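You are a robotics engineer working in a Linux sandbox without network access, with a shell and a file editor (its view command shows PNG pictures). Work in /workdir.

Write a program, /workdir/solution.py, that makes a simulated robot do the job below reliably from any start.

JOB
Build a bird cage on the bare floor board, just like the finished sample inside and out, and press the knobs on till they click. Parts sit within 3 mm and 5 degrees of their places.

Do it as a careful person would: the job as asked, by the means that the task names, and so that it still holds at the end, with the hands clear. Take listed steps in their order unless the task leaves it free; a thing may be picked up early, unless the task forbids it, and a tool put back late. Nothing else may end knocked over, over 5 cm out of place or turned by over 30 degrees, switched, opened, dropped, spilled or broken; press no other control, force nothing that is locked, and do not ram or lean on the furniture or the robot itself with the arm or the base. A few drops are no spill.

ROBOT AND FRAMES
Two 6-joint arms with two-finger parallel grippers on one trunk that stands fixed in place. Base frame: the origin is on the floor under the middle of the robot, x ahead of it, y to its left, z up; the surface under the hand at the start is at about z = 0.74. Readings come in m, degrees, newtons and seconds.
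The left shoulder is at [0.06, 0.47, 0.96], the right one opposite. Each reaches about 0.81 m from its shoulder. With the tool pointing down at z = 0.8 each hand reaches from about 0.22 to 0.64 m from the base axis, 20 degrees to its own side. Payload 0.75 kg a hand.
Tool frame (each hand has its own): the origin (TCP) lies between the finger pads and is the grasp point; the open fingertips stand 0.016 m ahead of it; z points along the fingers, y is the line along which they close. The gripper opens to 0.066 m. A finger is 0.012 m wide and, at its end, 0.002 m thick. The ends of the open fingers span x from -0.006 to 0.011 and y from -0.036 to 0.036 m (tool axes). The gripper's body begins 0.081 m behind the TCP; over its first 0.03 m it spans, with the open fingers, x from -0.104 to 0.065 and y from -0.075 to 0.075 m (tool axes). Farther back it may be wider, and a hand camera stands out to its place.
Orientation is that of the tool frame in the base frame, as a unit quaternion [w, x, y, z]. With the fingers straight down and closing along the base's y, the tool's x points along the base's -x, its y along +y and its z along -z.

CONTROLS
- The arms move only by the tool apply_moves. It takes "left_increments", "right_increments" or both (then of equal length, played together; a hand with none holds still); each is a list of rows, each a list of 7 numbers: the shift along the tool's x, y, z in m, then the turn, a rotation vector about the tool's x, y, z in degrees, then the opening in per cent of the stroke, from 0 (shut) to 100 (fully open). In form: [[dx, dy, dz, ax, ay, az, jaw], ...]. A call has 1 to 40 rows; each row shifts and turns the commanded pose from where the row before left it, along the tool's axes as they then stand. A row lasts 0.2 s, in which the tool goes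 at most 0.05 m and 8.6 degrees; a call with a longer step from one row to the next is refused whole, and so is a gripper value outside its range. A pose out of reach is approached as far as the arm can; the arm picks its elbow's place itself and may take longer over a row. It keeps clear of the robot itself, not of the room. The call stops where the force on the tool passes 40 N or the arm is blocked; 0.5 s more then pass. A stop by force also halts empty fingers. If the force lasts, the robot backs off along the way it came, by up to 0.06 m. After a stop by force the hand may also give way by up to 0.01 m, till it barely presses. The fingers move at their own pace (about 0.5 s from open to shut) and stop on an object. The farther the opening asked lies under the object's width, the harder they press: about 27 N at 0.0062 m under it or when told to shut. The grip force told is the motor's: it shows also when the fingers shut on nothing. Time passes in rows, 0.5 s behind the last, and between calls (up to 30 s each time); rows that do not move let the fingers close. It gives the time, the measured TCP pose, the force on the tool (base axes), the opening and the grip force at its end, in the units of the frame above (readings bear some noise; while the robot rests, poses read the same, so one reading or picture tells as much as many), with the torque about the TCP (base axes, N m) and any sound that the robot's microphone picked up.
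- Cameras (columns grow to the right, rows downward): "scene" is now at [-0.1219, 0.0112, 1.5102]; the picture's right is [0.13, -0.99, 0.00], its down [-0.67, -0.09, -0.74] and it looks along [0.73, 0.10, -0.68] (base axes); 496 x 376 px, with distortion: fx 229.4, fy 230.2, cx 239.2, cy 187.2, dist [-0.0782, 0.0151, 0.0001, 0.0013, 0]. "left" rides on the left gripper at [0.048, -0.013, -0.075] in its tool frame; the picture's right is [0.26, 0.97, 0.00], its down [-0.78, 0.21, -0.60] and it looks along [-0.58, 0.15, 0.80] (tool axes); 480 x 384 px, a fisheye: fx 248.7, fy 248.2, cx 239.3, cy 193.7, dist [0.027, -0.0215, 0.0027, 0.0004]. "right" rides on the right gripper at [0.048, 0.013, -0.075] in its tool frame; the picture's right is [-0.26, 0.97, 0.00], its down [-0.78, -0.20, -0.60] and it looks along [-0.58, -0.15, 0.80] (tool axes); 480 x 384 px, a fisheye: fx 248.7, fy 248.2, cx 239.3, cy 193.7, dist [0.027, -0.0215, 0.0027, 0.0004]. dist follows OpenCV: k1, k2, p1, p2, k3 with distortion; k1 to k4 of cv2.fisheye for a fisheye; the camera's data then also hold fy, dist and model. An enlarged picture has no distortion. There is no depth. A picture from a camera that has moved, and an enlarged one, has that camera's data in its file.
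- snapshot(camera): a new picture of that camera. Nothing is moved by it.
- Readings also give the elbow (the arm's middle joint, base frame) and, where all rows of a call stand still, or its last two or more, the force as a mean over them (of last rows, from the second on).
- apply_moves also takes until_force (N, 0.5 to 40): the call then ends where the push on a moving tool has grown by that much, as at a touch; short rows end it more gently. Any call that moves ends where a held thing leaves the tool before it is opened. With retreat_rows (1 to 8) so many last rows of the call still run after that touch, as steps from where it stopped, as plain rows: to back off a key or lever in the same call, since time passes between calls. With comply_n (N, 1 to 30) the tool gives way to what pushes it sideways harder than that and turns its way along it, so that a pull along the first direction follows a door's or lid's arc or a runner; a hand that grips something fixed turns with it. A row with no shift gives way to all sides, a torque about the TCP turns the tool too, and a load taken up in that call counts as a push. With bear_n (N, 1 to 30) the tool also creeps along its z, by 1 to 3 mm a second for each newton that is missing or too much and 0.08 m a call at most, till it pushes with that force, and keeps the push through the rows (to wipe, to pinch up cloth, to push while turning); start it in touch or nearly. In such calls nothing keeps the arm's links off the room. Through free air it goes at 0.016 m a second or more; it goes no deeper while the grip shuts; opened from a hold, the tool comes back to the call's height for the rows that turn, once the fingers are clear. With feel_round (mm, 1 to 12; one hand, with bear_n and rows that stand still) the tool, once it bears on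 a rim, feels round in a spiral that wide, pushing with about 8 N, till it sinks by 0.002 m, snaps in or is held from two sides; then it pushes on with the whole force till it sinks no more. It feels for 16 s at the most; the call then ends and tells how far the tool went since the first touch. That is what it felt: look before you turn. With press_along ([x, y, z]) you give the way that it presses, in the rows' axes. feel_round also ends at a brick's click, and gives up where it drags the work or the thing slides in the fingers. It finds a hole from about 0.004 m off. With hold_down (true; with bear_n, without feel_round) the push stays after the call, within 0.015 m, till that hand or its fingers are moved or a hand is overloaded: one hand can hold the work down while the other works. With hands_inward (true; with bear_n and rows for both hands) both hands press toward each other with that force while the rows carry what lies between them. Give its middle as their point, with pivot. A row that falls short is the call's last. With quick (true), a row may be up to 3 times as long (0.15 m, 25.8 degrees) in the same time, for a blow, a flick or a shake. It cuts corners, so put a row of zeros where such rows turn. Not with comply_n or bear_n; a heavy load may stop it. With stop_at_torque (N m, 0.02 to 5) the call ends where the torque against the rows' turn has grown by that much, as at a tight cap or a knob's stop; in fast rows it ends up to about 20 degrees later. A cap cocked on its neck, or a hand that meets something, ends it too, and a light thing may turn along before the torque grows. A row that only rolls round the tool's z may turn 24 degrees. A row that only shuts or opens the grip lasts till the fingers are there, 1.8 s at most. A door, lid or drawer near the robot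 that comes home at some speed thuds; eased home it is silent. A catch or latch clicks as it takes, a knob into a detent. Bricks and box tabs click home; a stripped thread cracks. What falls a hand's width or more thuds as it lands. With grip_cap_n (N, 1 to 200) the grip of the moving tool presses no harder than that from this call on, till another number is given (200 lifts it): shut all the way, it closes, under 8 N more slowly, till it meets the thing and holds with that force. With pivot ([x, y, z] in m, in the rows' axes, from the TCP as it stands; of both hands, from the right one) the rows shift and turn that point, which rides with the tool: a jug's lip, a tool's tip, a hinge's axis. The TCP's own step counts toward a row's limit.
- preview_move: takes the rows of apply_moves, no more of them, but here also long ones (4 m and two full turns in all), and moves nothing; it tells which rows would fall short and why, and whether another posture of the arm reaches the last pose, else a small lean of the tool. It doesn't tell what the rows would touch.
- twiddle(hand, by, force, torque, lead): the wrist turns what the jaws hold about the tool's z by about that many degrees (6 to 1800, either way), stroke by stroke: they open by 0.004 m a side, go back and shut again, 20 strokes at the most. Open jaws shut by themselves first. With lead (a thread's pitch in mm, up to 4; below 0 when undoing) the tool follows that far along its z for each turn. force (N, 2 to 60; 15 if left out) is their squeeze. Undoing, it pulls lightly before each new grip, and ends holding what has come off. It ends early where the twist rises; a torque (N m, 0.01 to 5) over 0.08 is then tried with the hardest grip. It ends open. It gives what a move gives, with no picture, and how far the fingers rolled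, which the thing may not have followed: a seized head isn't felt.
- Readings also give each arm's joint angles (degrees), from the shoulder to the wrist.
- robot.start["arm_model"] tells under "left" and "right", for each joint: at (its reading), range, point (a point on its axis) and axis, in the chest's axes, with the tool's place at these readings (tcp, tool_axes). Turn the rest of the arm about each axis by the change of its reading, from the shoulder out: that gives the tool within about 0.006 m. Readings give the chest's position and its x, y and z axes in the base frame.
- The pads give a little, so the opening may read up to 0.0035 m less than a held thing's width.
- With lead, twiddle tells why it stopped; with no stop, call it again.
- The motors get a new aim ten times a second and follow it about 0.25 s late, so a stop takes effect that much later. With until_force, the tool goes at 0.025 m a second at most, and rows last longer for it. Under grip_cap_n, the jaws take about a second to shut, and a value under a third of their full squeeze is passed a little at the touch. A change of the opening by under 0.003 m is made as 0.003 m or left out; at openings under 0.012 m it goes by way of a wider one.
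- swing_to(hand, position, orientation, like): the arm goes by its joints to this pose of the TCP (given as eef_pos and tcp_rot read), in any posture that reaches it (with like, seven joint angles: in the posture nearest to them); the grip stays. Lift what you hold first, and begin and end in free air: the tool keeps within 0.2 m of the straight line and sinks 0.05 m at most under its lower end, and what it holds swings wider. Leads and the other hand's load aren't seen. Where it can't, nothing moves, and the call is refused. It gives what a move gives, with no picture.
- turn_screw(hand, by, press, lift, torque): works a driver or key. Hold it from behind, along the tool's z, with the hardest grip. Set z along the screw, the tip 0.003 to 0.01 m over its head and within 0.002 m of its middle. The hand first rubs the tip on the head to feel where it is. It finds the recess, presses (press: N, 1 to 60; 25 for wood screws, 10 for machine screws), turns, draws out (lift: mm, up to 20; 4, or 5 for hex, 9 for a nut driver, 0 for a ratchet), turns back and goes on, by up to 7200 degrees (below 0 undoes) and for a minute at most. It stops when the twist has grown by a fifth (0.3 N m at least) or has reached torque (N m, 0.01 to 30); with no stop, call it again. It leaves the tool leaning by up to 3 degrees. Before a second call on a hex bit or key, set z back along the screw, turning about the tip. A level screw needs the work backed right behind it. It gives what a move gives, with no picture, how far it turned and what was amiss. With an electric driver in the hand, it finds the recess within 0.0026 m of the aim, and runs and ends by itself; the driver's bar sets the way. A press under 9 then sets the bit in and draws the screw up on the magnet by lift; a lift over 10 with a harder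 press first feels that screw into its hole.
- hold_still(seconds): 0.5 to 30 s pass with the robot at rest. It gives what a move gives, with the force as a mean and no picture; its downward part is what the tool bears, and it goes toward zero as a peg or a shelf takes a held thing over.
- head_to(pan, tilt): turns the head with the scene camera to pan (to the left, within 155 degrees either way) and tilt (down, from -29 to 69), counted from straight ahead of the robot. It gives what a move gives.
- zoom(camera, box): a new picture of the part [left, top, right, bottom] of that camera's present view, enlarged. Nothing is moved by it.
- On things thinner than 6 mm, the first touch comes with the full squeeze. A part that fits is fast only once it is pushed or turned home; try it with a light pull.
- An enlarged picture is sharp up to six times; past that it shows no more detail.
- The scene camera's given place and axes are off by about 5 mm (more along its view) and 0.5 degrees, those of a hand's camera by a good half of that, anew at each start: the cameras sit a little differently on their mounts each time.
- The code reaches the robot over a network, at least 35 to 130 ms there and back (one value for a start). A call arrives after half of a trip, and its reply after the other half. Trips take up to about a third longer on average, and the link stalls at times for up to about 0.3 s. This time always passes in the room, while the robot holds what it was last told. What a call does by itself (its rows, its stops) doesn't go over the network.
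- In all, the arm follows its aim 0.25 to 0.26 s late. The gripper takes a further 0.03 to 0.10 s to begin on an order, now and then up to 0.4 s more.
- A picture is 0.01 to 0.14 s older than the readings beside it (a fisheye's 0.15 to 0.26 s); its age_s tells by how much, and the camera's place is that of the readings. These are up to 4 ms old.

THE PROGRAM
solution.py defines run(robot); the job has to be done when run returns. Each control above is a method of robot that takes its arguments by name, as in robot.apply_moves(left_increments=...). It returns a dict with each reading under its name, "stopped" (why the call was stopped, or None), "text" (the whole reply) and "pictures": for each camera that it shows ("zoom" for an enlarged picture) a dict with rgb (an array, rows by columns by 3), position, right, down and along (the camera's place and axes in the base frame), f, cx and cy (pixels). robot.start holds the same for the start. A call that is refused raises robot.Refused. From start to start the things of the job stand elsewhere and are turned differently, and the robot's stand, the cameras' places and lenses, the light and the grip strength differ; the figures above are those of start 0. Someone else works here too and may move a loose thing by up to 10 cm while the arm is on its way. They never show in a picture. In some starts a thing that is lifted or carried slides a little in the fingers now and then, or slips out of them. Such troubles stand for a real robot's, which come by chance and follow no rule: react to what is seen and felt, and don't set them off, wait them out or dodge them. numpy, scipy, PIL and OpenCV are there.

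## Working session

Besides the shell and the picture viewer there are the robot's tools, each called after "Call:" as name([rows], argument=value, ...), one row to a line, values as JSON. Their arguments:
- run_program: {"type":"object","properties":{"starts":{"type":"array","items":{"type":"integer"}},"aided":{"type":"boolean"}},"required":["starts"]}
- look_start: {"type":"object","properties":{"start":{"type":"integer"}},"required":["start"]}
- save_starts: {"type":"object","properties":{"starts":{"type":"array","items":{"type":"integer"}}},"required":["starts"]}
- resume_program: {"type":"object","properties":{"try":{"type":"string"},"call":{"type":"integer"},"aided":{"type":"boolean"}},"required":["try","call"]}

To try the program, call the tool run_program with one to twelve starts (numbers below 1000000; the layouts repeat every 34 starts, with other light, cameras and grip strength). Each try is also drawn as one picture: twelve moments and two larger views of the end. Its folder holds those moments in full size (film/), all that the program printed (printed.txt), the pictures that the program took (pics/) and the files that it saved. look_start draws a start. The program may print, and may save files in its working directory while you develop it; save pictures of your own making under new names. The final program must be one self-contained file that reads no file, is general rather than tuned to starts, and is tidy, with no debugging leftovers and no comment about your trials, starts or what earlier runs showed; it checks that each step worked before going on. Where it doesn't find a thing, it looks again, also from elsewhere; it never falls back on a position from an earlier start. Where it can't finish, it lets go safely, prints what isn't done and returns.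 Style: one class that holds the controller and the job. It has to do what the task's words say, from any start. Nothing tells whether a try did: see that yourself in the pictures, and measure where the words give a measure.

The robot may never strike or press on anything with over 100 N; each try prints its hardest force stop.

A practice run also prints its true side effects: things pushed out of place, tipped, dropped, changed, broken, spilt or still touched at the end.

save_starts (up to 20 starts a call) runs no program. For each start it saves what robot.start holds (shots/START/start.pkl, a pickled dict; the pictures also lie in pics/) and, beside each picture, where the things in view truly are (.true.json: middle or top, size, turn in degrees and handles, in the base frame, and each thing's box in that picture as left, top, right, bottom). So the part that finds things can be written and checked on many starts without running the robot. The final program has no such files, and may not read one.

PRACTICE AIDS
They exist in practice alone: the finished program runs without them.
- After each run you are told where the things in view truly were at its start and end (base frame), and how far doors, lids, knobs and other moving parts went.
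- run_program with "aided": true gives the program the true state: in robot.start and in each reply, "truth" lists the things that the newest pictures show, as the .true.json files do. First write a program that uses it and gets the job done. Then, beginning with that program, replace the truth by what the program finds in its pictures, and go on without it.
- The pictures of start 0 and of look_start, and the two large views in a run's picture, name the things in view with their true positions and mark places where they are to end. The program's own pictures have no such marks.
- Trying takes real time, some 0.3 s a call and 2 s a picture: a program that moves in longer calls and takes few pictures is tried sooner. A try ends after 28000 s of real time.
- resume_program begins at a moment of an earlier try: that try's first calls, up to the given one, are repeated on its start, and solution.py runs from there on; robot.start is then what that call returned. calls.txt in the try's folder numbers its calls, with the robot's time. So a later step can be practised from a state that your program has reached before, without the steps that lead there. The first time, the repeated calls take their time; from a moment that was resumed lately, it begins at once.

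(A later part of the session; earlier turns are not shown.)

```bash
cd /workdir && cat src/a_geom.py src/b_shapes.py
```

```text
"""Builds the bird cage with both arms.

Every part, joint and camera is a frame with an uncertain pose. The parts' edges are fitted to the pictures, which
finds the parts and calibrates arms and cameras in one filter. Grips and paths are planned against those frames.
"""
import itertools
from contextlib import contextmanager
from types import SimpleNamespace

import cv2
import numpy as np
from scipy import ndimage
from scipy.optimize import linear_sum_assignment
from scipy.sparse.csgraph import dijkstra
from scipy.spatial import ConvexHull
from scipy.spatial.transform import Rotation

MM = 1e-3
DEG = np.pi / 180
UP = np.array([0.0, 0.0, 1.0])
CUBE = np.array(list(itertools.product((-1, 1), repeat=3)))


# ---------------------------------------------------------------- geometry

def rot(vector):
    return cv2.Rodrigues(np.asarray(vector, float))[0]


def rotvec(matrix):
    return Rotation.from_matrix(matrix[..., :3, :3]).as_rotvec()


def pose(place=(0, 0, 0), turn=None):
    T = np.eye(4)
    T[:3, 3] = place
    if turn is not None:
        T[:3, :3] = turn[:3, :3]
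    return T


def shift(x=0.0, y=0.0, z=0.0):
    return pose((x, y, z))


def about(axis, degrees):
    """The turn about axis 0, 1 or 2 as a pose; for an array of angles, an array of poses."""
    angle = np.asarray(degrees) * DEG
    T = np.tile(np.eye(4), angle.shape + (1, 1))
    i, j = (axis + 1) % 3, (axis + 2) % 3
    T[..., i, i] = T[..., j, j] = np.cos(angle)
    T[..., j, i] = np.sin(angle)
    T[..., i, j] = -np.sin(angle)
    return T


def flat(x, y, z, yaw):
    return shift(x, y, z) @ about(2, yaw)


def inv(T):
    return np.linalg.inv(T)


def apply(T, points):
    return np.asarray(points, float) @ T[:3, :3].T + T[:3, 3]


def nudged(T, twist):
    """T shifted, and turned about its own origin, along the axes it is given in."""
    return pose(T[:3, 3] + twist[:3], rot(twist[3:]) @ T[:3, :3])


def difference(A, B):
    """The twist that takes B to A."""
    return np.r_[A[:3, 3] - B[:3, 3], rotvec(A[:3, :3] @ B[:3, :3].T)]


def between(A, B, part):
    return nudged(A, part * difference(B, A))


def heading(vector):
    return np.arctan2(vector[1], vector[0]) / DEG


def wrap(angle, period=360.0):
    return (angle + period / 2) % period - period / 2


def length(vectors):
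    return np.linalg.norm(vectors, axis=-1)


def unit(vectors):
    return vectors / (length(vectors)[..., None] + 1e-12)


def box_gaps(A, a, B, b):
    """How far boxes, given by poses and half sizes, lie apart, pair by pair; negative where they overlap."""
    R = A[:, :3, :3].transpose(0, 2, 1) @ B[:, :3, :3]
    t = np.einsum("nji,nj->ni", A[:, :3, :3], B[:, :3, 3] - A[:, :3, 3])
    size = np.abs(R)
    first = np.abs(t) - a - np.einsum("nij,nj->ni", size, b)
    second = np.abs(np.einsum("ni,nij->nj", t, R)) - b - np.einsum("ni,nij->nj", a, size)
    one, two = [1, 2, 0], [2, 0, 1]
    crossed = (np.abs(t[:, two, None] * R[:, one] - t[:, one, None] * R[:, two])
               - a[:, one, None] * size[:, two] - a[:, two, None] * size[:, one]
               - b[:, None, one] * size[:, :, two] - b[:, None, two] * size[:, :, one])
    crossed = np.where(size < 0.9999, crossed / np.sqrt(np.maximum(1 - R * R, 1e-6)), -1.0)
    return np.max([first.max(1), second.max(1), crossed.max((1, 2))], axis=0)


# ---------------------------------------------------------------- shapes of the kit and the robot (mm)

ANY, GREEN, BROWN, PALE, RED, TEAL, DARK, ROUGH = range(8)
TABLE_Z = 0.74
SOCKETS = [(108, 68), (-108, 68), (-108, -68), (108, -68)]
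PERCH_SOCKET, RECESS = (-45, 0), (52, 0)
TENON, POST_HEIGHT, PEG_TOP, WALL_HEIGHT, ROOF_THICKNESS = 13, 150, 174, 149, 8
KNOB_RADIUS, KNOB_LENGTH, CUP_HEIGHT, RECESS_DEPTH = 10.5, 27, 32, 12


def piece(points, stuff, tone=1.0, cut=False):
    """A convex piece of a thing; with cut, a hollow in it."""
    points = np.asarray(points, float) * MM
    hull = ConvexHull(points)
    normals = hull.equations[:, :3]
    edges = [np.r_[points[np.delete(hull.simplices[i], k)].ravel(), normals[i], normals[j]]
             for i, others in enumerate(hull.neighbors) for k, j in enumerate(others)
             if j > i and normals[i] @ normals[j] < 0.9999]
    low, high = points.min(0), points.max(0)
    return SimpleNamespace(points=points, planes=np.unique(hull.equations.round(7), axis=0),
                           edges=np.reshape(edges, (-1, 4, 3)), area=hull.area, stuff=stuff, tone=tone, cut=cut,
                           middle=(low + high) / 2, half=(high - low) / 2)


def block(xs, ys, zs, stuff=ROUGH, **more):
    xs, ys = [(-s, s) if np.isscalar(s) else s for s in (xs, ys)]
    return piece(list(itertools.product(xs, ys, zs)), stuff, **more)


def turned(profile, stuff, at=(0, 0), sides=24, axes=np.eye(4), **more):
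    """A round piece from its (radius, height) profile."""
    angles = (np.arange(sides) + 0.5) * 2 * np.pi / sides
    return piece(apply(axes, [(at[0] + r * np.cos(a), at[1] + r * np.sin(a), z) for r, z in profile for a in angles]),
                 stuff, **more)


def shape(pieces, hull=None):
    """The pieces that show in pictures, and the boxes that must not be run into."""
    hull = [part for part in hull or pieces if not part.cut]
    return SimpleNamespace(pieces=pieces, middles=np.array([pose(part.middle) for part in hull]),
                           halves=np.array([part.half for part in hull]))


def wall_shape(half, door=False):
    inner = half - 12
    pieces = [block(xs, 3, (0, WALL_HEIGHT), PALE) for xs in ((-half, -inner), (inner, half))]
    pieces += [block(inner, 3, zs, PALE) for zs in ((0, 13), (71, 78), (136, WALL_HEIGHT))]
    hull = [block(half, 3, (0, WALL_HEIGHT))]
    if door:
        pieces += [block(xs, 5, (13, 71), RED) for xs in ((-32, -23), (23, 32))]
        pieces += [block(23, 5, zs, RED) for zs in ((13, 22), (62, 71))]
        hull += [block(32, 5, (13, 71))]
    return shape(pieces, hull)


def finger_shape(side):
    """A finger whose pad lies in y = 0."""
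    waist = [(-20.4, 5.15, -36), (18.4, 5, -36), (18.3, 25.5, -36), (-12, 22, -36)]
    tip = [(-1.7, 0, 16.1), (8.1, 0, 16.1), (-1.7, 2.5, 16.1), (8.1, 2, 16.1)]
    root = [(x, y, z) for x, z in ((-22, -73), (29, -73), (29, -52)) for y in (8, 28)]
    pieces = [piece(np.multiply(waist + end, (1, side, 1)), stuff) for end, stuff in ((tip, DARK), (root, ROUGH))]
    slices = [block((-1.7 - 0.34 * (16 - back), 8.1 + 0.2 * (16 - back)), (0, side * (2.3 + 0.44 * (16 - back))),
                    (back, front)) for front, back in ((16, 12), (12, 5), (5, -5), (-5, -19), (-19, -35))]
    return shape(pieces, slices + [block((-23, 32), (0, side * 28), (-73, -35))])


def all_shapes():
    board = [block(125, 85, (-20, 0), BROWN), block(35, (-103, -85), (-18.5, -1.5), RED)]
    for at in SOCKETS + [PERCH_SOCKET]:
        board += [turned([(7.3 * 2 ** 0.5, 0.01), (5.8 * 2 ** 0.5, -1.5)], BROWN, at, 4, tone=0.9, cut=True),
                  turned([(5.8 * 2 ** 0.5, -1.49), (5.8 * 2 ** 0.5, -14)], BROWN, at, 4, tone=0.3, cut=True)]
    board += [turned([(21.2, 0.01), (19.6, -1.6)], BROWN, RECESS, tone=0.7, cut=True),
              turned([(19.6, -1.59), (19.6, -RECESS_DEPTH)], BROWN, RECESS, tone=0.5, cut=True)]
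    strips = ((-10, -3.6), (3.6, 10))
    post = [block(5.6, 5.6, (-TENON, POST_HEIGHT), BROWN, tone=0.7),
            turned([(4, POST_HEIGHT), (4, PEG_TOP - 2), (2.6, PEG_TOP)], PALE)]
    post_hull = post + [block(10, 10, (0, POST_HEIGHT))]
    post += [block(xs, ys, (0, POST_HEIGHT), BROWN) for xs in strips for ys in strips]
    perch = [block(5.6, 5.6, (-TENON, 62), PALE), block(9.7, 9.7, (0, 4), PALE),
             turned([(5, -50), (5, 50)], PALE, (0, 65), axes=about(0, 90))]
    cup = [turned([(18.5, 0), (19.1, 5), (19.1, CUP_HEIGHT)], TEAL),
           turned([(16, 3), (16, CUP_HEIGHT + 0.01)], TEAL, tone=0.6, cut=True)]
    knob = [turned([(KNOB_RADIUS, 0), (KNOB_RADIUS, 18.4), (8.9, 22.8), (4.7, 26.4), (1, KNOB_LENGTH)], RED),
            turned([(6.2, -0.01), (4.1, 2.2)], RED, tone=0.8, cut=True),
            turned([(4.1, 2.19), (4.1, 16)], RED, tone=0.3, cut=True)]
    top = (-ROOF_THICKNESS, 0)
    roof = [block(125, ys, top, PALE) for ys in ((-83, -53), (53, 83))]
    roof += [block(xs, 53, top, PALE) for xs in ((-125, -99), (-13, 13), (99, 125))]
    roof += [turned([(10.5, 0), (5.5, 23)], BROWN), turned([(5.5, 23), (11.8, 27), (11.8, 30.5), (8, 33)], BROWN)]
    roof += [turned([(4.7, 0.01), (4.7, -ROOF_THICKNESS)], ANY, at, tone=0.4, cut=True) for at in SOCKETS]
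    rails = ((-53, -37), (37, 53))
    rack_base = [block(53, 125, (-8, 0), PALE, tone=0.8)]
    wall_rack = rack_base + [block(xs, ys, (0, 22), PALE, tone=0.8) for xs in rails for ys in (
        (-125, -108.7), (-101.3, -38.7), (-31.3, 31.3), (38.7, 101.3), (108.7, 125))]
    hand = [block(26, 75, (-108, -73)), block((26, 66), 26, (-101, -78)),
            block((-106, -26), 28, (-136, -81)), block((-42, 24), 28, (-175, -108))]
    return {"board": shape(board), "post": shape(post, post_hull), "perch": shape(perch), "cup": shape(cup),
            "knob": shape(knob), "roof": shape(roof, [block(125, 83, top), block(12, 12, (0, 33))]),
            "short wall": wall_shape(62), "long wall": wall_shape(102), "door wall": wall_shape(102, True),
            "post rack": shape([block(126, 30, (-20, 0), PALE, tone=0.9)]),
            "wall rack": shape(wall_rack, rack_base + [block(xs, 125, (0, 22)) for xs in rails]),
            "platform": shape([block((-300, 200), 650, (0, 835))]),
            "upper arm": shape([block((-30, 30), 52, (-25, 325)), block((30, 90), 45, (275, 325))]),
            "forearm": shape([block(28, 52, (-25, 200))]), "wrist": shape([block(28, 42, (0, 115))]),
            "knuckle": shape([block(30, 36, (-20, 30))]), "hand": shape(hand),
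            "finger 1": finger_shape(1), "finger -1": finger_shape(-1)}


SHAPES = all_shapes()
ROOF_TOP = POST_HEIGHT + ROOF_THICKNESS
# The finished cage: each part's place on the board (mm), its turn, and the turn after which it looks the same.
DESIGN = ([("perch", (*PERCH_SOCKET, 0), 0, 180), ("cup", (*RECESS, -RECESS_DEPTH), 0, 30)]
          + [("post", (*at, 0), 0, 90) for at in SOCKETS]
          + [("short wall", (x, 0, 0), 90, 180) for x in (-108, 108)]
          + [("door wall", (0, -68, 0), 0, 180), ("long wall", (0, 68, 0), 0, 180), ("roof", (0, 0, ROOF_TOP), 0, 180)]
          + [("knob", (*at, ROOF_TOP), 0, 15) for at in SOCKETS])
# What the racks hold, and how each loose thing rests on the table.
RACKED = {"post rack": [("perch", (-100, 0, 0), 0)] + [("post", (x, 0, 0), 0) for x in (-50, 0, 50, 100)],
          "wall rack": [(kind, (0, y, 0), 0) for kind, y in
                        (("short wall", -105), ("short wall", -35), ("door wall", 35), ("long wall", 105))]}
RESTS = {kind: shift(z=TABLE_Z + height * MM) for kind, height in
         (("board", 20), ("post rack", 20), ("wall rack", 8), ("roof", ROOF_THICKNESS), ("cup", 0))}
RESTS["knob"] = shift(-KNOB_LENGTH / 2 * MM, 0, TABLE_Z + KNOB_RADIUS * MM) @ about(1, 90)
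# How far each part may sit from its nominal pose in its holder, along and about its own axes (mm, degrees).
PLAY = {"post": ((0.3, 0.3, 0.1), (0.3, 0.3, 2)), "perch": ((0.3, 0.3, 0.1), (0.3, 0.3, 2)),
        "wall": ((0.6, 0.6, 0.1), (0.4, 0.1, 0.5)), "cup": ((0.8, 0.8, 0.1), 0), "knob": (0.6, 0.5),
        "roof": ((0.8, 0.8, 0.2), (0.1, 0.1, 0.5))}
WORK_AREA = np.array([(0.2, -0.72), (1.0, 0.72)])


# ---------------------------------------------------------------- frames and the doubt about them

def frame(name, local=np.eye(4), parent=None, kind=None):
    """A pose that may ride on another one and may have a shape."""
    return SimpleNamespace(name=name, local=local.copy(), parent=parent, kind=kind, shape=SHAPES.get(kind), slot=None)


def world(thing):
    return thing.local if thing.parent is None else world(thing.parent) @ thing.local


def put(thing, T):
    thing.local = T.copy() if thing.parent is None else inv(world(thing.parent)) @ T


def attach(thing, parent):
    T = world(thing)
    thing.parent = parent
    put(thing, T)


def rides_on(thing, other):
    return thing is not None and (thing is other or rides_on(thing.parent, other))


def loosen(belief, thing, place, turn, axes=np.eye(4), afresh=False, pivot=None):
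    """Add to the doubt about a frame's pose on its parent, or begin it afresh.

    It is given in mm along the axes, and in degrees about them at the pivot or else at the frame's origin.
    """
    if thing.slot is None:
        thing.slot = slice(len(belief.cov), len(belief.cov) + 6)
        belief.frames.append(thing)
        belief.cov = np.pad(belief.cov, (0, 6))
    if afresh:
        belief.cov[thing.slot] = belief.cov[:, thing.slot] = 0
    own = np.kron(np.eye(2), world(thing)[:3, :3].T @ axes[:3, :3])
    if pivot is not None:
        own[:3, 3:] = np.cross(apply(inv(world(thing)), pivot), own[3:, 3:].T).T
    root = own * np.r_[np.ones(3) * place * MM, np.ones(3) * turn * DEG]
    belief.cov[thing.slot, thing.slot] += root @ root.T


def leverage(belief, thing, point=np.zeros(3)):
    """How the belief's entries shift and turn a point that rides on the thing."""
    out = np.zeros((6, len(belief.cov)))
    while thing is not None:
        if thing.slot is not None:
            T = world(thing)
            out[:, thing.slot] = np.kron(np.eye(2), T[:3, :3])
            out[:3, thing.slot][:, 3:] = np.cross(T[:3, :3].T, point - T[:3, 3]).T
        thing = thing.parent
    return out


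def doubt(belief, thing, other, point):
    """The deviations of the thing against the other frame at a point, along the base's axes."""
    lever = leverage(belief, thing, point) - leverage(belief, other, point)
    return np.sqrt(np.maximum(np.einsum("ij,jk,ik->i", lever, belief.cov, lever, optimize=True), 0))


def corners(things):
    """The corners of the things' boxes."""
    return np.vstack([apply(world(thing) @ T, CUBE * half) for thing in things
                      for T, half in zip(thing.shape.middles, thing.shape.halves)])


def centre(thing):
    points = corners([thing])
    return (points.min(0) + points.max(0)) / 2


def samples(thing, T=None):
    """Points spread through a thing's boxes, where it is or at the given pose."""
    grid = np.array(list(itertools.product((-1, 0, 1), repeat=3)))
    return np.vstack([apply((world(thing) if T is None else T) @ middle, grid * half)
                      for middle, half in zip(thing.shape.middles, thing.shape.halves)])


def feet_of(part):
    """Points of a part's lowest face, in its own frame."""
    points = samples(part, np.eye(4))
    return points[points[:, 2] < points[:, 2].min() + 0.1 * MM]


def knob_turns(T, step):
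    """A lying knob turned about its middle by all multiples of the step."""
    x, y, _ = apply(T, (0, 0, KNOB_LENGTH / 2 * MM))
    return flat(x, y, 0, heading(T[:, 2]) + np.arange(0, 360, step)) @ RESTS["knob"]


def remember(belief):
    return [(thing, thing.local.copy()) for thing in belief.frames], belief.cov.copy()


def recall(belief, memory):
    for thing, local in memory[0]:
        thing.local = local.copy()
    belief.cov = np.pad(memory[1], (0, len(belief.cov) - len(memory[1])))
```

```bash
cd /workdir && cat src/d_arm.py src/d_grips.py src/e_move.py
```

```text
# ---------------------------------------------------------------- the arms' kinematics

JOINT_AXES = (2, 1, 1, 2, 1, 2)
LINKS = (shift(), shift(), shift(0.06, 0, 0.3), shift(0, 0, 0.2), shift(0, 0, 0.1), shift())
LINK_KINDS = (None, "upper arm", "forearm", "wrist", "knuckle", None)
TOOL = shift(0, 0, 0.2)
JOINT_LIMITS = np.array([(-175, -104, 2, -175, -105, -175), (175, 70, 178, 175, 126, 175)])
JOINT_DOUBT = (0.7, 0.6, 0.7, 2.2, 1.7, 4.0)
JOINT_SWEEP = np.array([0.55, 0.55, 0.45, 0.25, 0.3, 0.15]) * DEG  # about how far a degree moves the hand and its load
STROKE = 0.066
# Each link's mass (kg) and where it lies.
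MASSES = ((0, (0, 0, 0)), (0.8, (0.02, 0, 0.2)), (0.32, (0, 0, 0.1)), (0.41, (0, 0, 0.05)), (0.12, (0, 0, 0.045)),
          (0.85, (-0.015, 0, 0.1)))
# Degrees that each joint gives per N m, and that it trails by friction without load and per N m.
SOFTNESS = np.array([(0.15, 0.15, 0.11, 0.4, 0.4, 0.4), (0.12, 0.2, 0.15, 0.2, 0.13, 0.22), (0, 0.08, 0.07, 0, 0.3, 0)])


def chain(shoulder, joints):
    """The poses of the six links and the tool, along the third axis from the end."""
    joints, T, out = np.asarray(joints, float), shoulder, []
    for k, (link, axis) in enumerate(zip(LINKS, JOINT_AXES)):
        T = T @ link @ about(axis, joints[..., k])
        out.append(T)
    return np.stack(out + [T @ TOOL], -3)


def joint_rates(links, point):
    """How a turn of each joint by one radian moves the point (rows 0 to 2) and turns it (rows 3 to 5)."""
    axes = np.array([links[k, :3, axis] for k, axis in enumerate(JOINT_AXES)])
    return np.hstack([np.cross(axes, point - links[:6, :3, 3]), axes]).T


def gravity_torques(links):
    torques = np.zeros(6)
    for k, (mass, place) in enumerate(MASSES):
        torques[:k + 1] -= 9.81 * mass * joint_rates(links, apply(links[k], place))[2, :k + 1]
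    return torques


def postures(shoulder, tools):
    """Both sets of joint angles, with the elbow up, for each tool pose; NaN where it is out of reach."""
    T = inv(shoulder) @ tools
    wrist = T[..., :3, 3] - TOOL[2, 3] * T[..., :3, 2]
    upper, lean = np.hypot(0.06, 0.3), np.arctan2(0.06, 0.3)
    cosine = (np.sum(wrist * wrist, -1) - upper ** 2 - 0.09) / (0.6 * upper)
    bend = np.where(np.abs(cosine) < 1, np.arccos(np.clip(cosine, -1, 1)), np.nan)
    waist = np.arctan2(wrist[..., 1], wrist[..., 0]) / DEG
    lift = (np.arctan2(length(wrist[..., :2]), wrist[..., 2]) - lean
            - np.arctan2(0.3 * np.sin(bend), upper + 0.3 * np.cos(bend))) / DEG
    elbow = (bend + lean) / DEG
    M = about(1, -lift - elbow) @ about(2, -waist) @ T
    return np.stack([np.stack([waist, lift, elbow, np.arctan2(s * M[..., 1, 2], s * M[..., 0, 2]) / DEG,
                               s * np.arccos(np.clip(M[..., 2, 2], -1, 1)) / DEG,
                               np.arctan2(s * M[..., 2, 1], -s * M[..., 2, 0]) / DEG], -1) for s in (1, -1)], -2)


def awkwardness(joints):
    """Small for an easy posture, growing toward a stretched arm, a straight wrist and the joints' ends."""
    room = np.minimum(joints - JOINT_LIMITS[0], JOINT_LIMITS[1] - joints).min(-1)
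    elbow, wrist = joints[..., 2], np.abs(joints[..., 4])
    cost = (np.maximum(55 - elbow, 0) / 20) ** 2 + (np.maximum(30 - wrist, 0) / 15) ** 2 \
        + (np.maximum(20 - room, 0) / 12) ** 2 + (joints[..., 3] / 120) ** 2 + (joints[..., 5] / 300) ** 2 \
        + 0.7 * (joints[..., 4] < 0)
    return np.where((room > 4) & (elbow > 23) & (wrist > 7), cost, np.inf)


def boxes_of(things, base=None):
    """The poses and half sizes of the things' boxes, in the base frame or as seen from the given pose."""
    if not things:
        return np.zeros((0, 4, 4)), np.zeros((0, 3))
    poses = np.concatenate([world(thing) @ thing.shape.middles for thing in things])
    return poses if base is None else inv(base) @ poses, np.concatenate([thing.shape.halves for thing in things])


def swept(thing, poses):
    """The boxes of a thing in all of the poses."""
    return np.concatenate([T @ thing.shape.middles for T in poses]), np.tile(thing.shape.halves, (len(poses), 1))


def least_gaps(poses, halves, obstacles, table=True, enough=0.04):
    """For each row of box poses, the least gap to the obstacles' boxes and to the table."""
    gaps = np.full(len(poses), enough)
    if table:
        gaps = np.minimum(gaps, (poses[..., 2, 3] - np.sum(np.abs(poses[..., 2, :3]) * halves, -1)).min(1) - TABLE_Z)
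    middles, radii = poses[..., :3, 3], length(halves) + enough
    pairs = [np.zeros((0, 3), int)]
    for k, (T, half) in enumerate(zip(*obstacles)):
        near = np.argwhere(length(np.maximum(np.abs((middles - T[:3, 3]) @ T[:3, :3]) - half, 0)) < radii)
        pairs.append(np.c_[near, np.full(len(near), k)])
    row, box, other = np.concatenate(pairs).T
    if len(row):
        np.minimum.at(gaps, row, box_gaps(poses[row, box], halves[box], obstacles[0][other], obstacles[1][other]))
    return gaps


def nearness(nodes, spot):
    """A cost for the straight way between each two nodes that grows as it passes near a blocked spot."""
    products = (nodes - spot) @ (nodes - spot).T
    squares = np.diag(products)[:, None]
    spans, ahead = squares + squares.T - 2 * products + 1e-9, squares - products
    part = np.clip(ahead / spans, 0, 1)
    return 0.1 * np.exp(-(squares - 2 * part * ahead + part * part * spans) / 0.08 ** 2)


# ---------------------------------------------------------------- how each thing is held

PINCH = np.array([0.0028, 0, 0.0055])  # the middle of the pads in the tool's frame
BACK_OFF, HOVER = 0.045, 0.012


def handling(kind, width, spare, depth, points, azimuths, tilts, cost, shallow=0, squeeze=200, lift=30, drop=0,
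             upright=np.eye(4)):
    """A thing's grips: at points, closing across each azimuth, leaning by each tilt, and either way round.

    In mm: its width there, how much wider the jaws open, how deep it goes into its place, how much nearer to the
    fingertips than usual it is held, how far it is lifted when taken, and how far it slides home by its own weight.
    """
    options = list(itertools.product(points, azimuths, tilts, (0, 180)))
    tools = np.array([pose(np.multiply(point, MM)) @ upright @ about(2, azimuth) @ about(1, 180 - tilt) @ about(2, roll)
                      @ pose(-PINCH - UP * shallow * MM) for point, azimuth, tilt, roll in options])
    own = SHAPES[kind].middles, SHAPES[kind].halves
    free = least_gaps(tools[:, None] @ SHAPES["hand"].middles, SHAPES["hand"].halves, own, table=False) > 0.006
    free &= [tilt > 0 or roll == 0 for _, _, tilt, roll in options]
    costs = np.array([cost(point, azimuth, tilt) for point, azimuth, tilt, _ in options])
    return SimpleNamespace(width=width * MM, opening=(width + spare) * MM, squeeze=squeeze, depth=depth * MM,
                           lift=lift * MM, drop=drop * MM, tools=tools[free], costs=costs[free])


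def cheapest(plans):
    return min(plans, key=lambda plan: plan.cost, default=SimpleNamespace(cost=np.inf))


def leaning(best, leeway):
    return lambda point, azimuth, tilt: ((tilt - best) / leeway) ** 2


def wall_handling(kind, offsets):
    """A wall is let go in its grooves before it is home: held lower down, its corners would lever the posts over."""
    return handling(kind, 6, 18, POST_HEIGHT, [(x, 0, 141) for x in offsets], (0, 180), range(0, 71, 10),
                    lambda point, azimuth, tilt: (point[0] / 55) ** 2 + (tilt / 70) ** 2, lift=36, drop=55)


ALL_ROUND = range(0, 360, 15)
HANDLING = {
    "perch": handling("perch", 11, 22, TENON, [(0, 0, 56)], (90, 270), range(0, 76, 15), leaning(0, 90)),
    "cup": handling("cup", 38, 22, RECESS_DEPTH, [(0, 0, 26)], ALL_ROUND, range(0, 61, 15), leaning(0, 60), squeeze=10),
    "post": handling("post", 20, 16, TENON, [(0, 0, 132), (0, 0, 105)], range(0, 360, 90), range(15, 91, 15),
                     leaning(40, 80)),
    "short wall": wall_handling("short wall", range(-40, 41, 20)),
    "long wall": wall_handling("long wall", range(-75, 76, 25)),
    "door wall": wall_handling("door wall", range(-75, 76, 25)),
    "roof": handling("roof", 23, 24, PEG_TOP - POST_HEIGHT, [(0, 0, 27)], ALL_ROUND, range(0, 61, 15), leaning(0, 60)),
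    "knob": handling("knob", 21, 20, 16, [(0, 0, 13)], (0, 180), range(0, 121, 10), leaning(45, 80), shallow=5),
    # A knob that is only to be laid down elsewhere may be taken any way.
    "lying knob": handling("knob", 24.5, 23.5, 0, [(0, 0, 13)], ALL_ROUND, range(0, 71, 14), shallow=5, upright=about(1, -90),
                           cost=lambda point, azimuth, tilt: (tilt / 80) ** 2 + abs(wrap(azimuth, 180)) / 60),
    # The board is dragged by the strip beside the cup's recess, or else by fingers that spread in the recess.
    "board": handling("board", 55, 10, 0, [(97.5, 0, 0)], (90, 270), range(0, 51, 10), leaning(0, 40), shallow=2.5),
    "hooked board": handling("board", 30, -24, 0, [(*RECESS, -3)], ALL_ROUND, range(0, 46, 15), shallow=6,
                             cost=lambda point, azimuth, tilt: 4 + (tilt / 35) ** 2),
    "wall rack": handling("wall rack", 16, 20, 0, [(x, y, 16) for x in (-45, 45) for y in (-115, -70, -35, 0)], (90, 270),
                          range(0, 61, 15), leaning(15, 60))}
STAGES = (("cup",), ("post", "perch"), ("short wall", "door wall", "long wall"), ("roof",), ("knob",))


# ---------------------------------------------------------------- the robot at its job

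class CageBuilder:
    """Controls the arms and the cameras, and builds the cage. A step that fails raises RuntimeError."""

    def __init__(self, robot):
        self.robot = robot
        self.chance = np.random.default_rng(0)
        self.belief = SimpleNamespace(frames=[], cov=np.zeros((0, 0)))
        self.arms = [self.new_arm("left", -1), self.new_arm("right", 1)]
        self.read(robot.start)
        for arm in self.arms:
            arm.camera = self.new_camera(arm.name, robot.start["pictures"][arm.name], arm.tool)
            arm.bracket = arm.camera.local.copy()
            loosen(self.belief, arm.camera, 5, 0.3)
        self.head = self.edge = self.site = None
        self.stale = True  # whether some thing's place has to be found anew
        self.things = [frame("platform", kind="platform")]  # those whose places are known
        self.kit, self.clicked = [], []
        self.board = self.new_group("board", "board")
        self.sample = self.new_group("board", "sample", DESIGN)
        self.racks = [self.new_group(kind, kind, RACKED[kind]) for kind in RACKED]
        for name in ("roof", "cup", "knob 1", "knob 2", "knob 3", "knob 4"):
            self.new_group(name.split()[0], name)
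        self.parts = [thing for thing in self.kit if thing.kind in {kind for kind, *_ in DESIGN}
                      and thing.parent is not self.sample]
        for part in self.parts:
            if part.parent:
                self.seat(part, part.parent, world(part))
        self.places = [frame(kind, flat(*np.multiply(place, MM), yaw), self.board, kind) for kind, place, yaw, _ in DESIGN]
        for place, (*_, symmetry) in zip(self.places, DESIGN):
            place.symmetry, place.part = symmetry, None

    def new_arm(self, name, side):
        arm = SimpleNamespace(name=name, side=side, signs=np.array([side, 1, 1, side, 1, side]), seats=[], links=[],
                              mount=shift(0.06, -0.47 * side, 0.96), jaw=100.0, squeeze=200, aim=None,
                              adrift=True, held=None, grip_width=0.0, opening=STROKE, visited=[],
                              lag=np.tile([0.0, 1.0, 1.0], (6, 1)), lag_cov=np.tile(np.diag([0.003, 0.03, 0.06]), (6, 1, 1)))
        arm.shoulder = link = frame(name + " shoulder", arm.mount)
        loosen(self.belief, link, 4, 0.35)
        for k, (axis, kind, deviation) in enumerate(zip(JOINT_AXES, LINK_KINDS, JOINT_DOUBT)):
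            arm.seats.append(frame(f"{name} joint {k}", parent=link))
            link = frame(f"{name} link {k}", parent=arm.seats[-1], kind=kind)
            loosen(self.belief, link, 0, deviation * np.eye(3)[axis])
            arm.links.append(link)
        arm.tool = frame(name + " hand", TOOL, link, "hand")
        loosen(self.belief, arm.tool, 0.3, 0.06)
        arm.fingers = [frame(f"{name} finger {s}", parent=arm.tool, kind=f"finger {s}") for s in (1, -1)]
        arm.body = [link for link in arm.links if link.shape] + [arm.tool] + arm.fingers
        return arm

    def new_camera(self, name, lens, parent=None):
        camera = frame(name, parent=parent)
        put(camera, lens_pose(lens))
        camera.lens, camera.tint, camera.tints = lens, np.zeros(2), []
        self.view_of(camera, lens)
        return camera

    def new_group(self, kind, name, riders=()):
        """A thing that rests on the table, with others that ride on it; its place is still unknown."""
        lead = frame(name, RESTS[kind], kind=kind)
        self.kit += [lead] + [frame(f"{sort} {k + 1} of the {name}", flat(*np.multiply(place, MM), yaw), lead, sort)
                              for k, (sort, place, yaw, *_) in enumerate(riders)]
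        return lead

    def group_of(self, lead):
        return [lead] + [thing for thing in self.kit if thing is not lead and rides_on(thing, lead)]

    def other(self, arm):
        return self.arms[arm is self.arms[0]]

    # ------------------------------------------------------------ readings

    def call(self, control, **arguments):
        reply = getattr(self.robot, control)(**arguments)
        if "left_eef_pos" in reply:
            self.read(reply)
        return reply

    def read(self, reply):
        for arm in self.arms:
            arm.joints = np.delete(reply[arm.name + "_joint angles"], 2) * arm.signs
            turn = Rotation.from_quat(np.roll(reply[arm.name + "_tcp_rot"], -1)).as_matrix()
            self.refine_joints(arm, pose(reply[arm.name + "_eef_pos"], turn), 0.05)
            arm.width = reply[arm.name + "_gripper_width"]
            for finger, side in zip(arm.fingers, (1, -1)):
                finger.local = shift(0, side * arm.width / 2)

    @staticmethod
    def refine_joints(arm, tool, degrees):
        """Make the rounded joint readings agree with a reading of the tool's pose that is good to so many degrees."""
        links = chain(arm.mount, arm.joints)
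        weight = 1 / np.repeat([0.1 * MM, degrees * DEG], 3)
        rates = joint_rates(links, tool[:3, 3]) * DEG * weight[:, None]
        arm.joints = arm.joints + np.linalg.solve(rates.T @ rates + np.eye(6) / 0.04 ** 2,
                                                  rates.T @ (weight * difference(tool, links[6])))
        for seat, link, axis, angle in zip(arm.seats, LINKS, JOINT_AXES, arm.joints):
            seat.local = link @ about(axis, angle)

    @staticmethod
    def offsets(arm):
        """How far the joints truly stand from their readings."""
        return rotvec(np.array([link.local for link in arm.links]))[np.arange(6), JOINT_AXES] / DEG

    def links_at(self, arm, joints):
        return chain(world(arm.shoulder), joints + self.offsets(arm))

    def joints_for(self, arm, tools):
        return wrap(postures(world(arm.shoulder), tools) - self.offsets(arm))

    # ------------------------------------------------------------ room to move

    def obstacles(self, arm, but=(), other_arm=True):
        things = self.things + (self.other(arm).body if other_arm else [])
        return boxes_of([thing for thing in things if thing is not arm.held and thing not in but])

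    def gaps(self, arm, joints, obstacles, width=None, enough=0.04):
        """The least gap round the arm and its hand for each set of joint angles."""
        links = self.links_at(arm, joints)
        width = np.broadcast_to(max(arm.width, arm.jaw * STROKE / 100) if width is None else width, len(links))
        carriers = [links[:, k] for k, kind in enumerate(LINK_KINDS) if kind] + [links[:, 6]]
        for side in (1, -1):
            carriers.append(links[:, 6].copy())
            carriers[-1][:, :3, 3] += side * width[:, None] / 2 * links[:, 6, :3, 1]
        poses = np.concatenate([T[:, None] @ part.shape.middles for T, part in zip(carriers, arm.body)], 1)
        return least_gaps(poses, np.concatenate([part.shape.halves for part in arm.body]), obstacles, True, enough)

    def loaded_gaps(self, arm, joints, obstacles):
        gaps = self.gaps(arm, joints, obstacles)
        if arm.held:
            poses = self.links_at(arm, joints)[:, 6:] @ arm.held.local @ arm.held.shape.middles
            gaps = np.minimum(gaps, least_gaps(poses, arm.held.shape.halves, obstacles))
        return gaps

    def exits(self, arm, joints):
        """Joint angles that lead up and out of a posture."""
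        T = self.links_at(arm, joints)[6]
        tools = [shift(z=up) @ T @ shift(z=-back) for up in (0.03, 0.07, 0.12, 0.18, 0.25) for back in (0, 0.06)]
        lifted = self.joints_for(arm, np.array(tools))[:, int(joints[4] < 0)]
        raised = joints - np.outer((8, 16, 24, 34), (0, 1, -0.5, 0, 0, 0))
        return np.vstack([lifted[np.isfinite(awkwardness(lifted))], raised])

    def route(self, arm, goal, margin=0.02):
        """Joint angles to pass through on a free way to the goal, from a random road map that is checked lazily."""
        obstacles, ends = self.obstacles(arm), np.array([arm.joints, goal])
        end_gaps = self.loaded_gaps(arm, ends, obstacles)
        ups = self.links_at(arm, ends)[:, 6, 2, :3]
        steady = 0.8 if arm.held and arm.held.kind in ("cup", "roof") else 0

        def free(joints):
            away = length((joints[:, None] - ends) * JOINT_SWEEP)
            need = np.minimum(margin, (np.minimum(end_gaps - 0.003, end_gaps / 2) + 0.08 * np.maximum(away - 0.03, 0)).min(1))
            tools = self.links_at(arm, joints)[:, 6]
            level = (tools[:, 2, :3] @ ups.T).max(1) > steady * ups[0] @ ups[1]
            return (self.loaded_gaps(arm, joints, obstacles) >= need) & level & (tools[:, 0, 3] > 0.12)

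        exits = [self.exits(arm, joints) for joints in ends]
        nodes, blocked, clear = ends, {}, set()
        for count, spread in ((0, 0), (40, 0.3), (80, 0.7), (120, 1.4)):
            first, last = [side[self.chance.integers(len(side), size=count)] for side in exits]
            more = first + np.clip(self.chance.uniform(-0.3, 1.3, (count, 1)), 0, 1) * (last - first)
            more += spread * self.chance.uniform(0, 1, (count, 1)) * (
                self.chance.standard_normal((count, 6)) * (18, 16, 22, 14, 16, 16) + (0, -16, 6, 0, 0, 0))
            more = np.vstack([more, *exits]) if count and len(nodes) == 2 else more
            more = more[np.isfinite(awkwardness(more))]
            nodes = np.vstack([nodes, more[free(more)]]) if len(more) else nodes
            spans = length((nodes[:, None] - nodes) * JOINT_SWEEP)
            cost = spans + 0.06 + sum(nearness(nodes * JOINT_SWEEP, spot * JOINT_SWEEP) for spot in blocked.values())
            for _ in range(1 + count // 2):
                for i, j in blocked:
                    cost[i, j] = cost[j, i] = 0
                before, way = dijkstra(cost, indices=1, return_predecessors=True)[1], [0]
                if before[0] < 0:
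                    break
                while way[-1] != 1:
                    way.append(before[way[-1]])
                for i, j in zip(way, way[1:]):
                    if (i, j) not in clear:
                        steps = np.linspace(nodes[i], nodes[j], 3 + int(spans[i, j] / 0.012))
                        hits = steps[~free(steps)]
                        if len(hits):
                            blocked[i, j] = hits[len(hits) // 2]
                            cost += nearness(nodes * JOINT_SWEEP, blocked[i, j] * JOINT_SWEEP)
                            break
                        clear.add((i, j))
                else:
                    return nodes[way]
        return None

    # ------------------------------------------------------------ moving

    def paced(self, arm, knots, pace):
        """Joint angles for each row along the knots, easing in and out; a pace of 1 is about 0.15 m/s."""
        tools = self.links_at(arm, knots)[:, 6]
        turns = length(rotvec(inv(tools[:-1]) @ tools[1:])) / DEG
        steps = np.max([length(np.diff(tools[:, :3, 3], axis=0)) / 0.03, turns / 5.5,
                        np.abs(np.diff(knots, axis=0)).max(1) / 7], axis=0)
        total = np.r_[0, np.cumsum(steps + 1e-9)]
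        count = int(1.2 * total[-1] / pace) + 2
        speed = np.minimum(np.minimum(np.arange(count) + 1, count - np.arange(count) - 0.5), 3.5)
        return np.stack([np.interp(np.cumsum(speed) / speed.sum() * total[-1], total, q) for q in knots.T], 1)

    @staticmethod
    def lag_terms(arm, joints, direction, force):
        """The parts of each joint's lag behind its command: a constant, its give under load, and its friction."""
        links = chain(arm.mount, joints)
        torques = gravity_torques(links) - np.asarray(force) @ joint_rates(links, links[6, :3, 3])[:3]
        band = SOFTNESS[1] + SOFTNESS[2] * np.abs(torques)
        return np.stack([np.ones(6), SOFTNESS[0] * torques, -direction * band], 1)

    def drive(self, arm, path, force=(0, 0, 0), touching=False):
        """Command joint angles row by row, ahead of them by their lag; with a force, so that the tool pushes so."""
        rows, steps = [], np.diff(np.vstack([arm.joints, path]), axis=0)
        ahead = np.cumsum(np.abs(steps), 0)[-1] > 0.025
        for k, (joints, step) in enumerate(zip(path, steps)):
            terms = self.lag_terms(arm, joints, np.sign(step) * ahead, np.multiply(force, (k + 1) / len(path)))
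            command = joints - np.sum(terms * arm.lag, 1)
            start, goal = arm.aim, chain(arm.mount, command)[6]
            twist = difference(goal, start)
            count = 1 + int(max(length(twist[:3]) / 0.049, length(twist[3:]) / DEG / 8.4))
            for part in np.arange(1, count + 1) / count:
                row = inv(arm.aim) @ between(start, goal, part)
                rows.append([*row[:3, 3].tolist(), *(rotvec(row) / DEG).tolist(), arm.jaw])
                arm.aim = arm.aim @ row
        stopped = self.send(arm, rows)
        if not touching and np.abs(arm.joints - path[-1]).max() < 1:
            self.learn_lag(arm, terms, arm.joints - command, np.abs(steps[-4:].sum(0)) > 0.3)
        return stopped

    def send(self, arm, rows, **options):
        """Run rows, and tell whether they were stopped; the commanded pose is then no longer known well."""
        for first in range(0, len(rows), 40):
            reply = self.call("apply_moves", **{arm.name + "_increments": rows[first:first + 40]}, **options)
            if arm.held and any(sound in reply["text"] for sound in ("snap", "click")):
                self.clicked.append(arm.held)
            if reply["stopped"]:
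                arm.aim, arm.adrift = chain(arm.mount, arm.joints)[6], True
                break
        loosen(self.belief, arm.tool, 0.08, 0.02)
        if arm.held and arm.width < 0.3 * arm.grip_width:
            part, arm.held = arm.held, None
            attach(part, None)
            self.forget(part)
            raise RuntimeError(f"the {part.name} has slipped out of the fingers")
        return bool(reply["stopped"])

    @staticmethod
    def learn_lag(arm, terms, lags, moved):
        for k in np.flatnonzero(moved):
            spread = arm.lag_cov[k] @ terms[k]
            gain = spread / (terms[k] @ spread + 0.13 ** 2)
            arm.lag[k] += gain * np.clip(lags[k] - terms[k] @ arm.lag[k], -0.4, 0.4)
            arm.lag_cov[k] += np.eye(3) * 2e-5 - np.outer(gain, spread)

    def swing(self, arm, joints):
        """Go to joint angles by the robot's own joint move, after which the commanded pose is known."""
        T = chain(arm.mount, joints)[6]
        turn = np.roll(Rotation.from_matrix(T[:3, :3]).as_quat(), 1)
        try:
            self.call("swing_to", hand=arm.name, position=T[:3, 3].tolist(), orientation=turn.tolist(),
                      like=np.insert(joints * arm.signs, 2, 0).tolist())
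        except self.robot.Refused as refusal:
            raise RuntimeError(f"the {arm.name} arm can't swing: {refusal}") from refusal
        arm.aim, arm.adrift = T, False

    def travel(self, arm, goal):
        """Go through free air to the joint angles."""
        for _ in range(3):
            if arm.adrift and self.loaded_gaps(arm, arm.joints[None], self.obstacles(arm))[0] > 0.02:
                self.swing(arm, arm.joints)
            way = self.route(arm, goal)
            if way is None and not self.parked(self.other(arm)) and not self.other(arm).held:
                self.park(self.other(arm))
                way = self.route(arm, goal)
            if way is None:
                way = self.route(arm, goal, 0.008)
            if way is None:
                raise RuntimeError(f"the {arm.name} arm finds no free way")
            legs = [self.paced(arm, np.linspace(a, b, 12), 0.8 if arm.held else 1.2) for a, b in zip(way, way[1:])]
            self.drive(arm, np.vstack(legs))
            arm.tool.local = TOOL.copy()
            loosen(self.belief, arm.tool, 0.3, 0.06, afresh=True)
            if np.abs(arm.joints - goal).max() < 3 and not arm.adrift:
                return
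            arm.adrift = True
        raise RuntimeError(f"the {arm.name} arm doesn't get to its goal")

    def line(self, arm, *goals):
        """Joint angles that take the tool along straight lines through the poses; None if it can't go so."""
        tools = [world(arm.tool)]
        for goal in goals:
            start, twist = tools[-1], difference(goal, tools[-1])
            count = 1 + int(length(twist[:3]) / 0.008 + length(twist[3:]) / DEG / 3)
            tools += [between(start, goal, part) for part in np.arange(1, count + 1) / count]
        knots = self.joints_for(arm, np.array(tools) @ inv(arm.tool.local) @ TOOL)[:, int(arm.joints[4] < 0)]
        knots[0] = arm.joints
        inside = np.all((knots > JOINT_LIMITS[0] + 1) & (knots < JOINT_LIMITS[1] - 1))
        return knots if inside and np.abs(np.diff(knots, axis=0)).max() < 20 else None

    def slide(self, arm, *goals, pace=0.4, **how):
        knots = self.line(arm, *goals)
        if knots is None:
            raise RuntimeError(f"the {arm.name} arm can't move straight there")
        return self.drive(arm, self.paced(arm, knots, pace), **how)

    def set_jaws(self, arm, width, squeeze=None):
        """Open or shut the fingers to a width, pressing no harder than the squeeze."""
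        arm.jaw = float(np.clip(100 * width / STROKE, 0, 100))
        options = {} if squeeze in (None, arm.squeeze) else {"grip_cap_n": squeeze}
        arm.squeeze = squeeze or arm.squeeze
        return self.send(arm, [[0.0] * 6 + [arm.jaw]] * 3, **options)

    @staticmethod
    def parking(arm):
        return np.array([-8.0 * arm.side, -25, 100, 0, 95, 0])

    def parked(self, arm):
        return np.abs(arm.joints - self.parking(arm)).max() < 4

    def park(self, arm):
        if not self.parked(arm):
            self.travel(arm, self.parking(arm))
```

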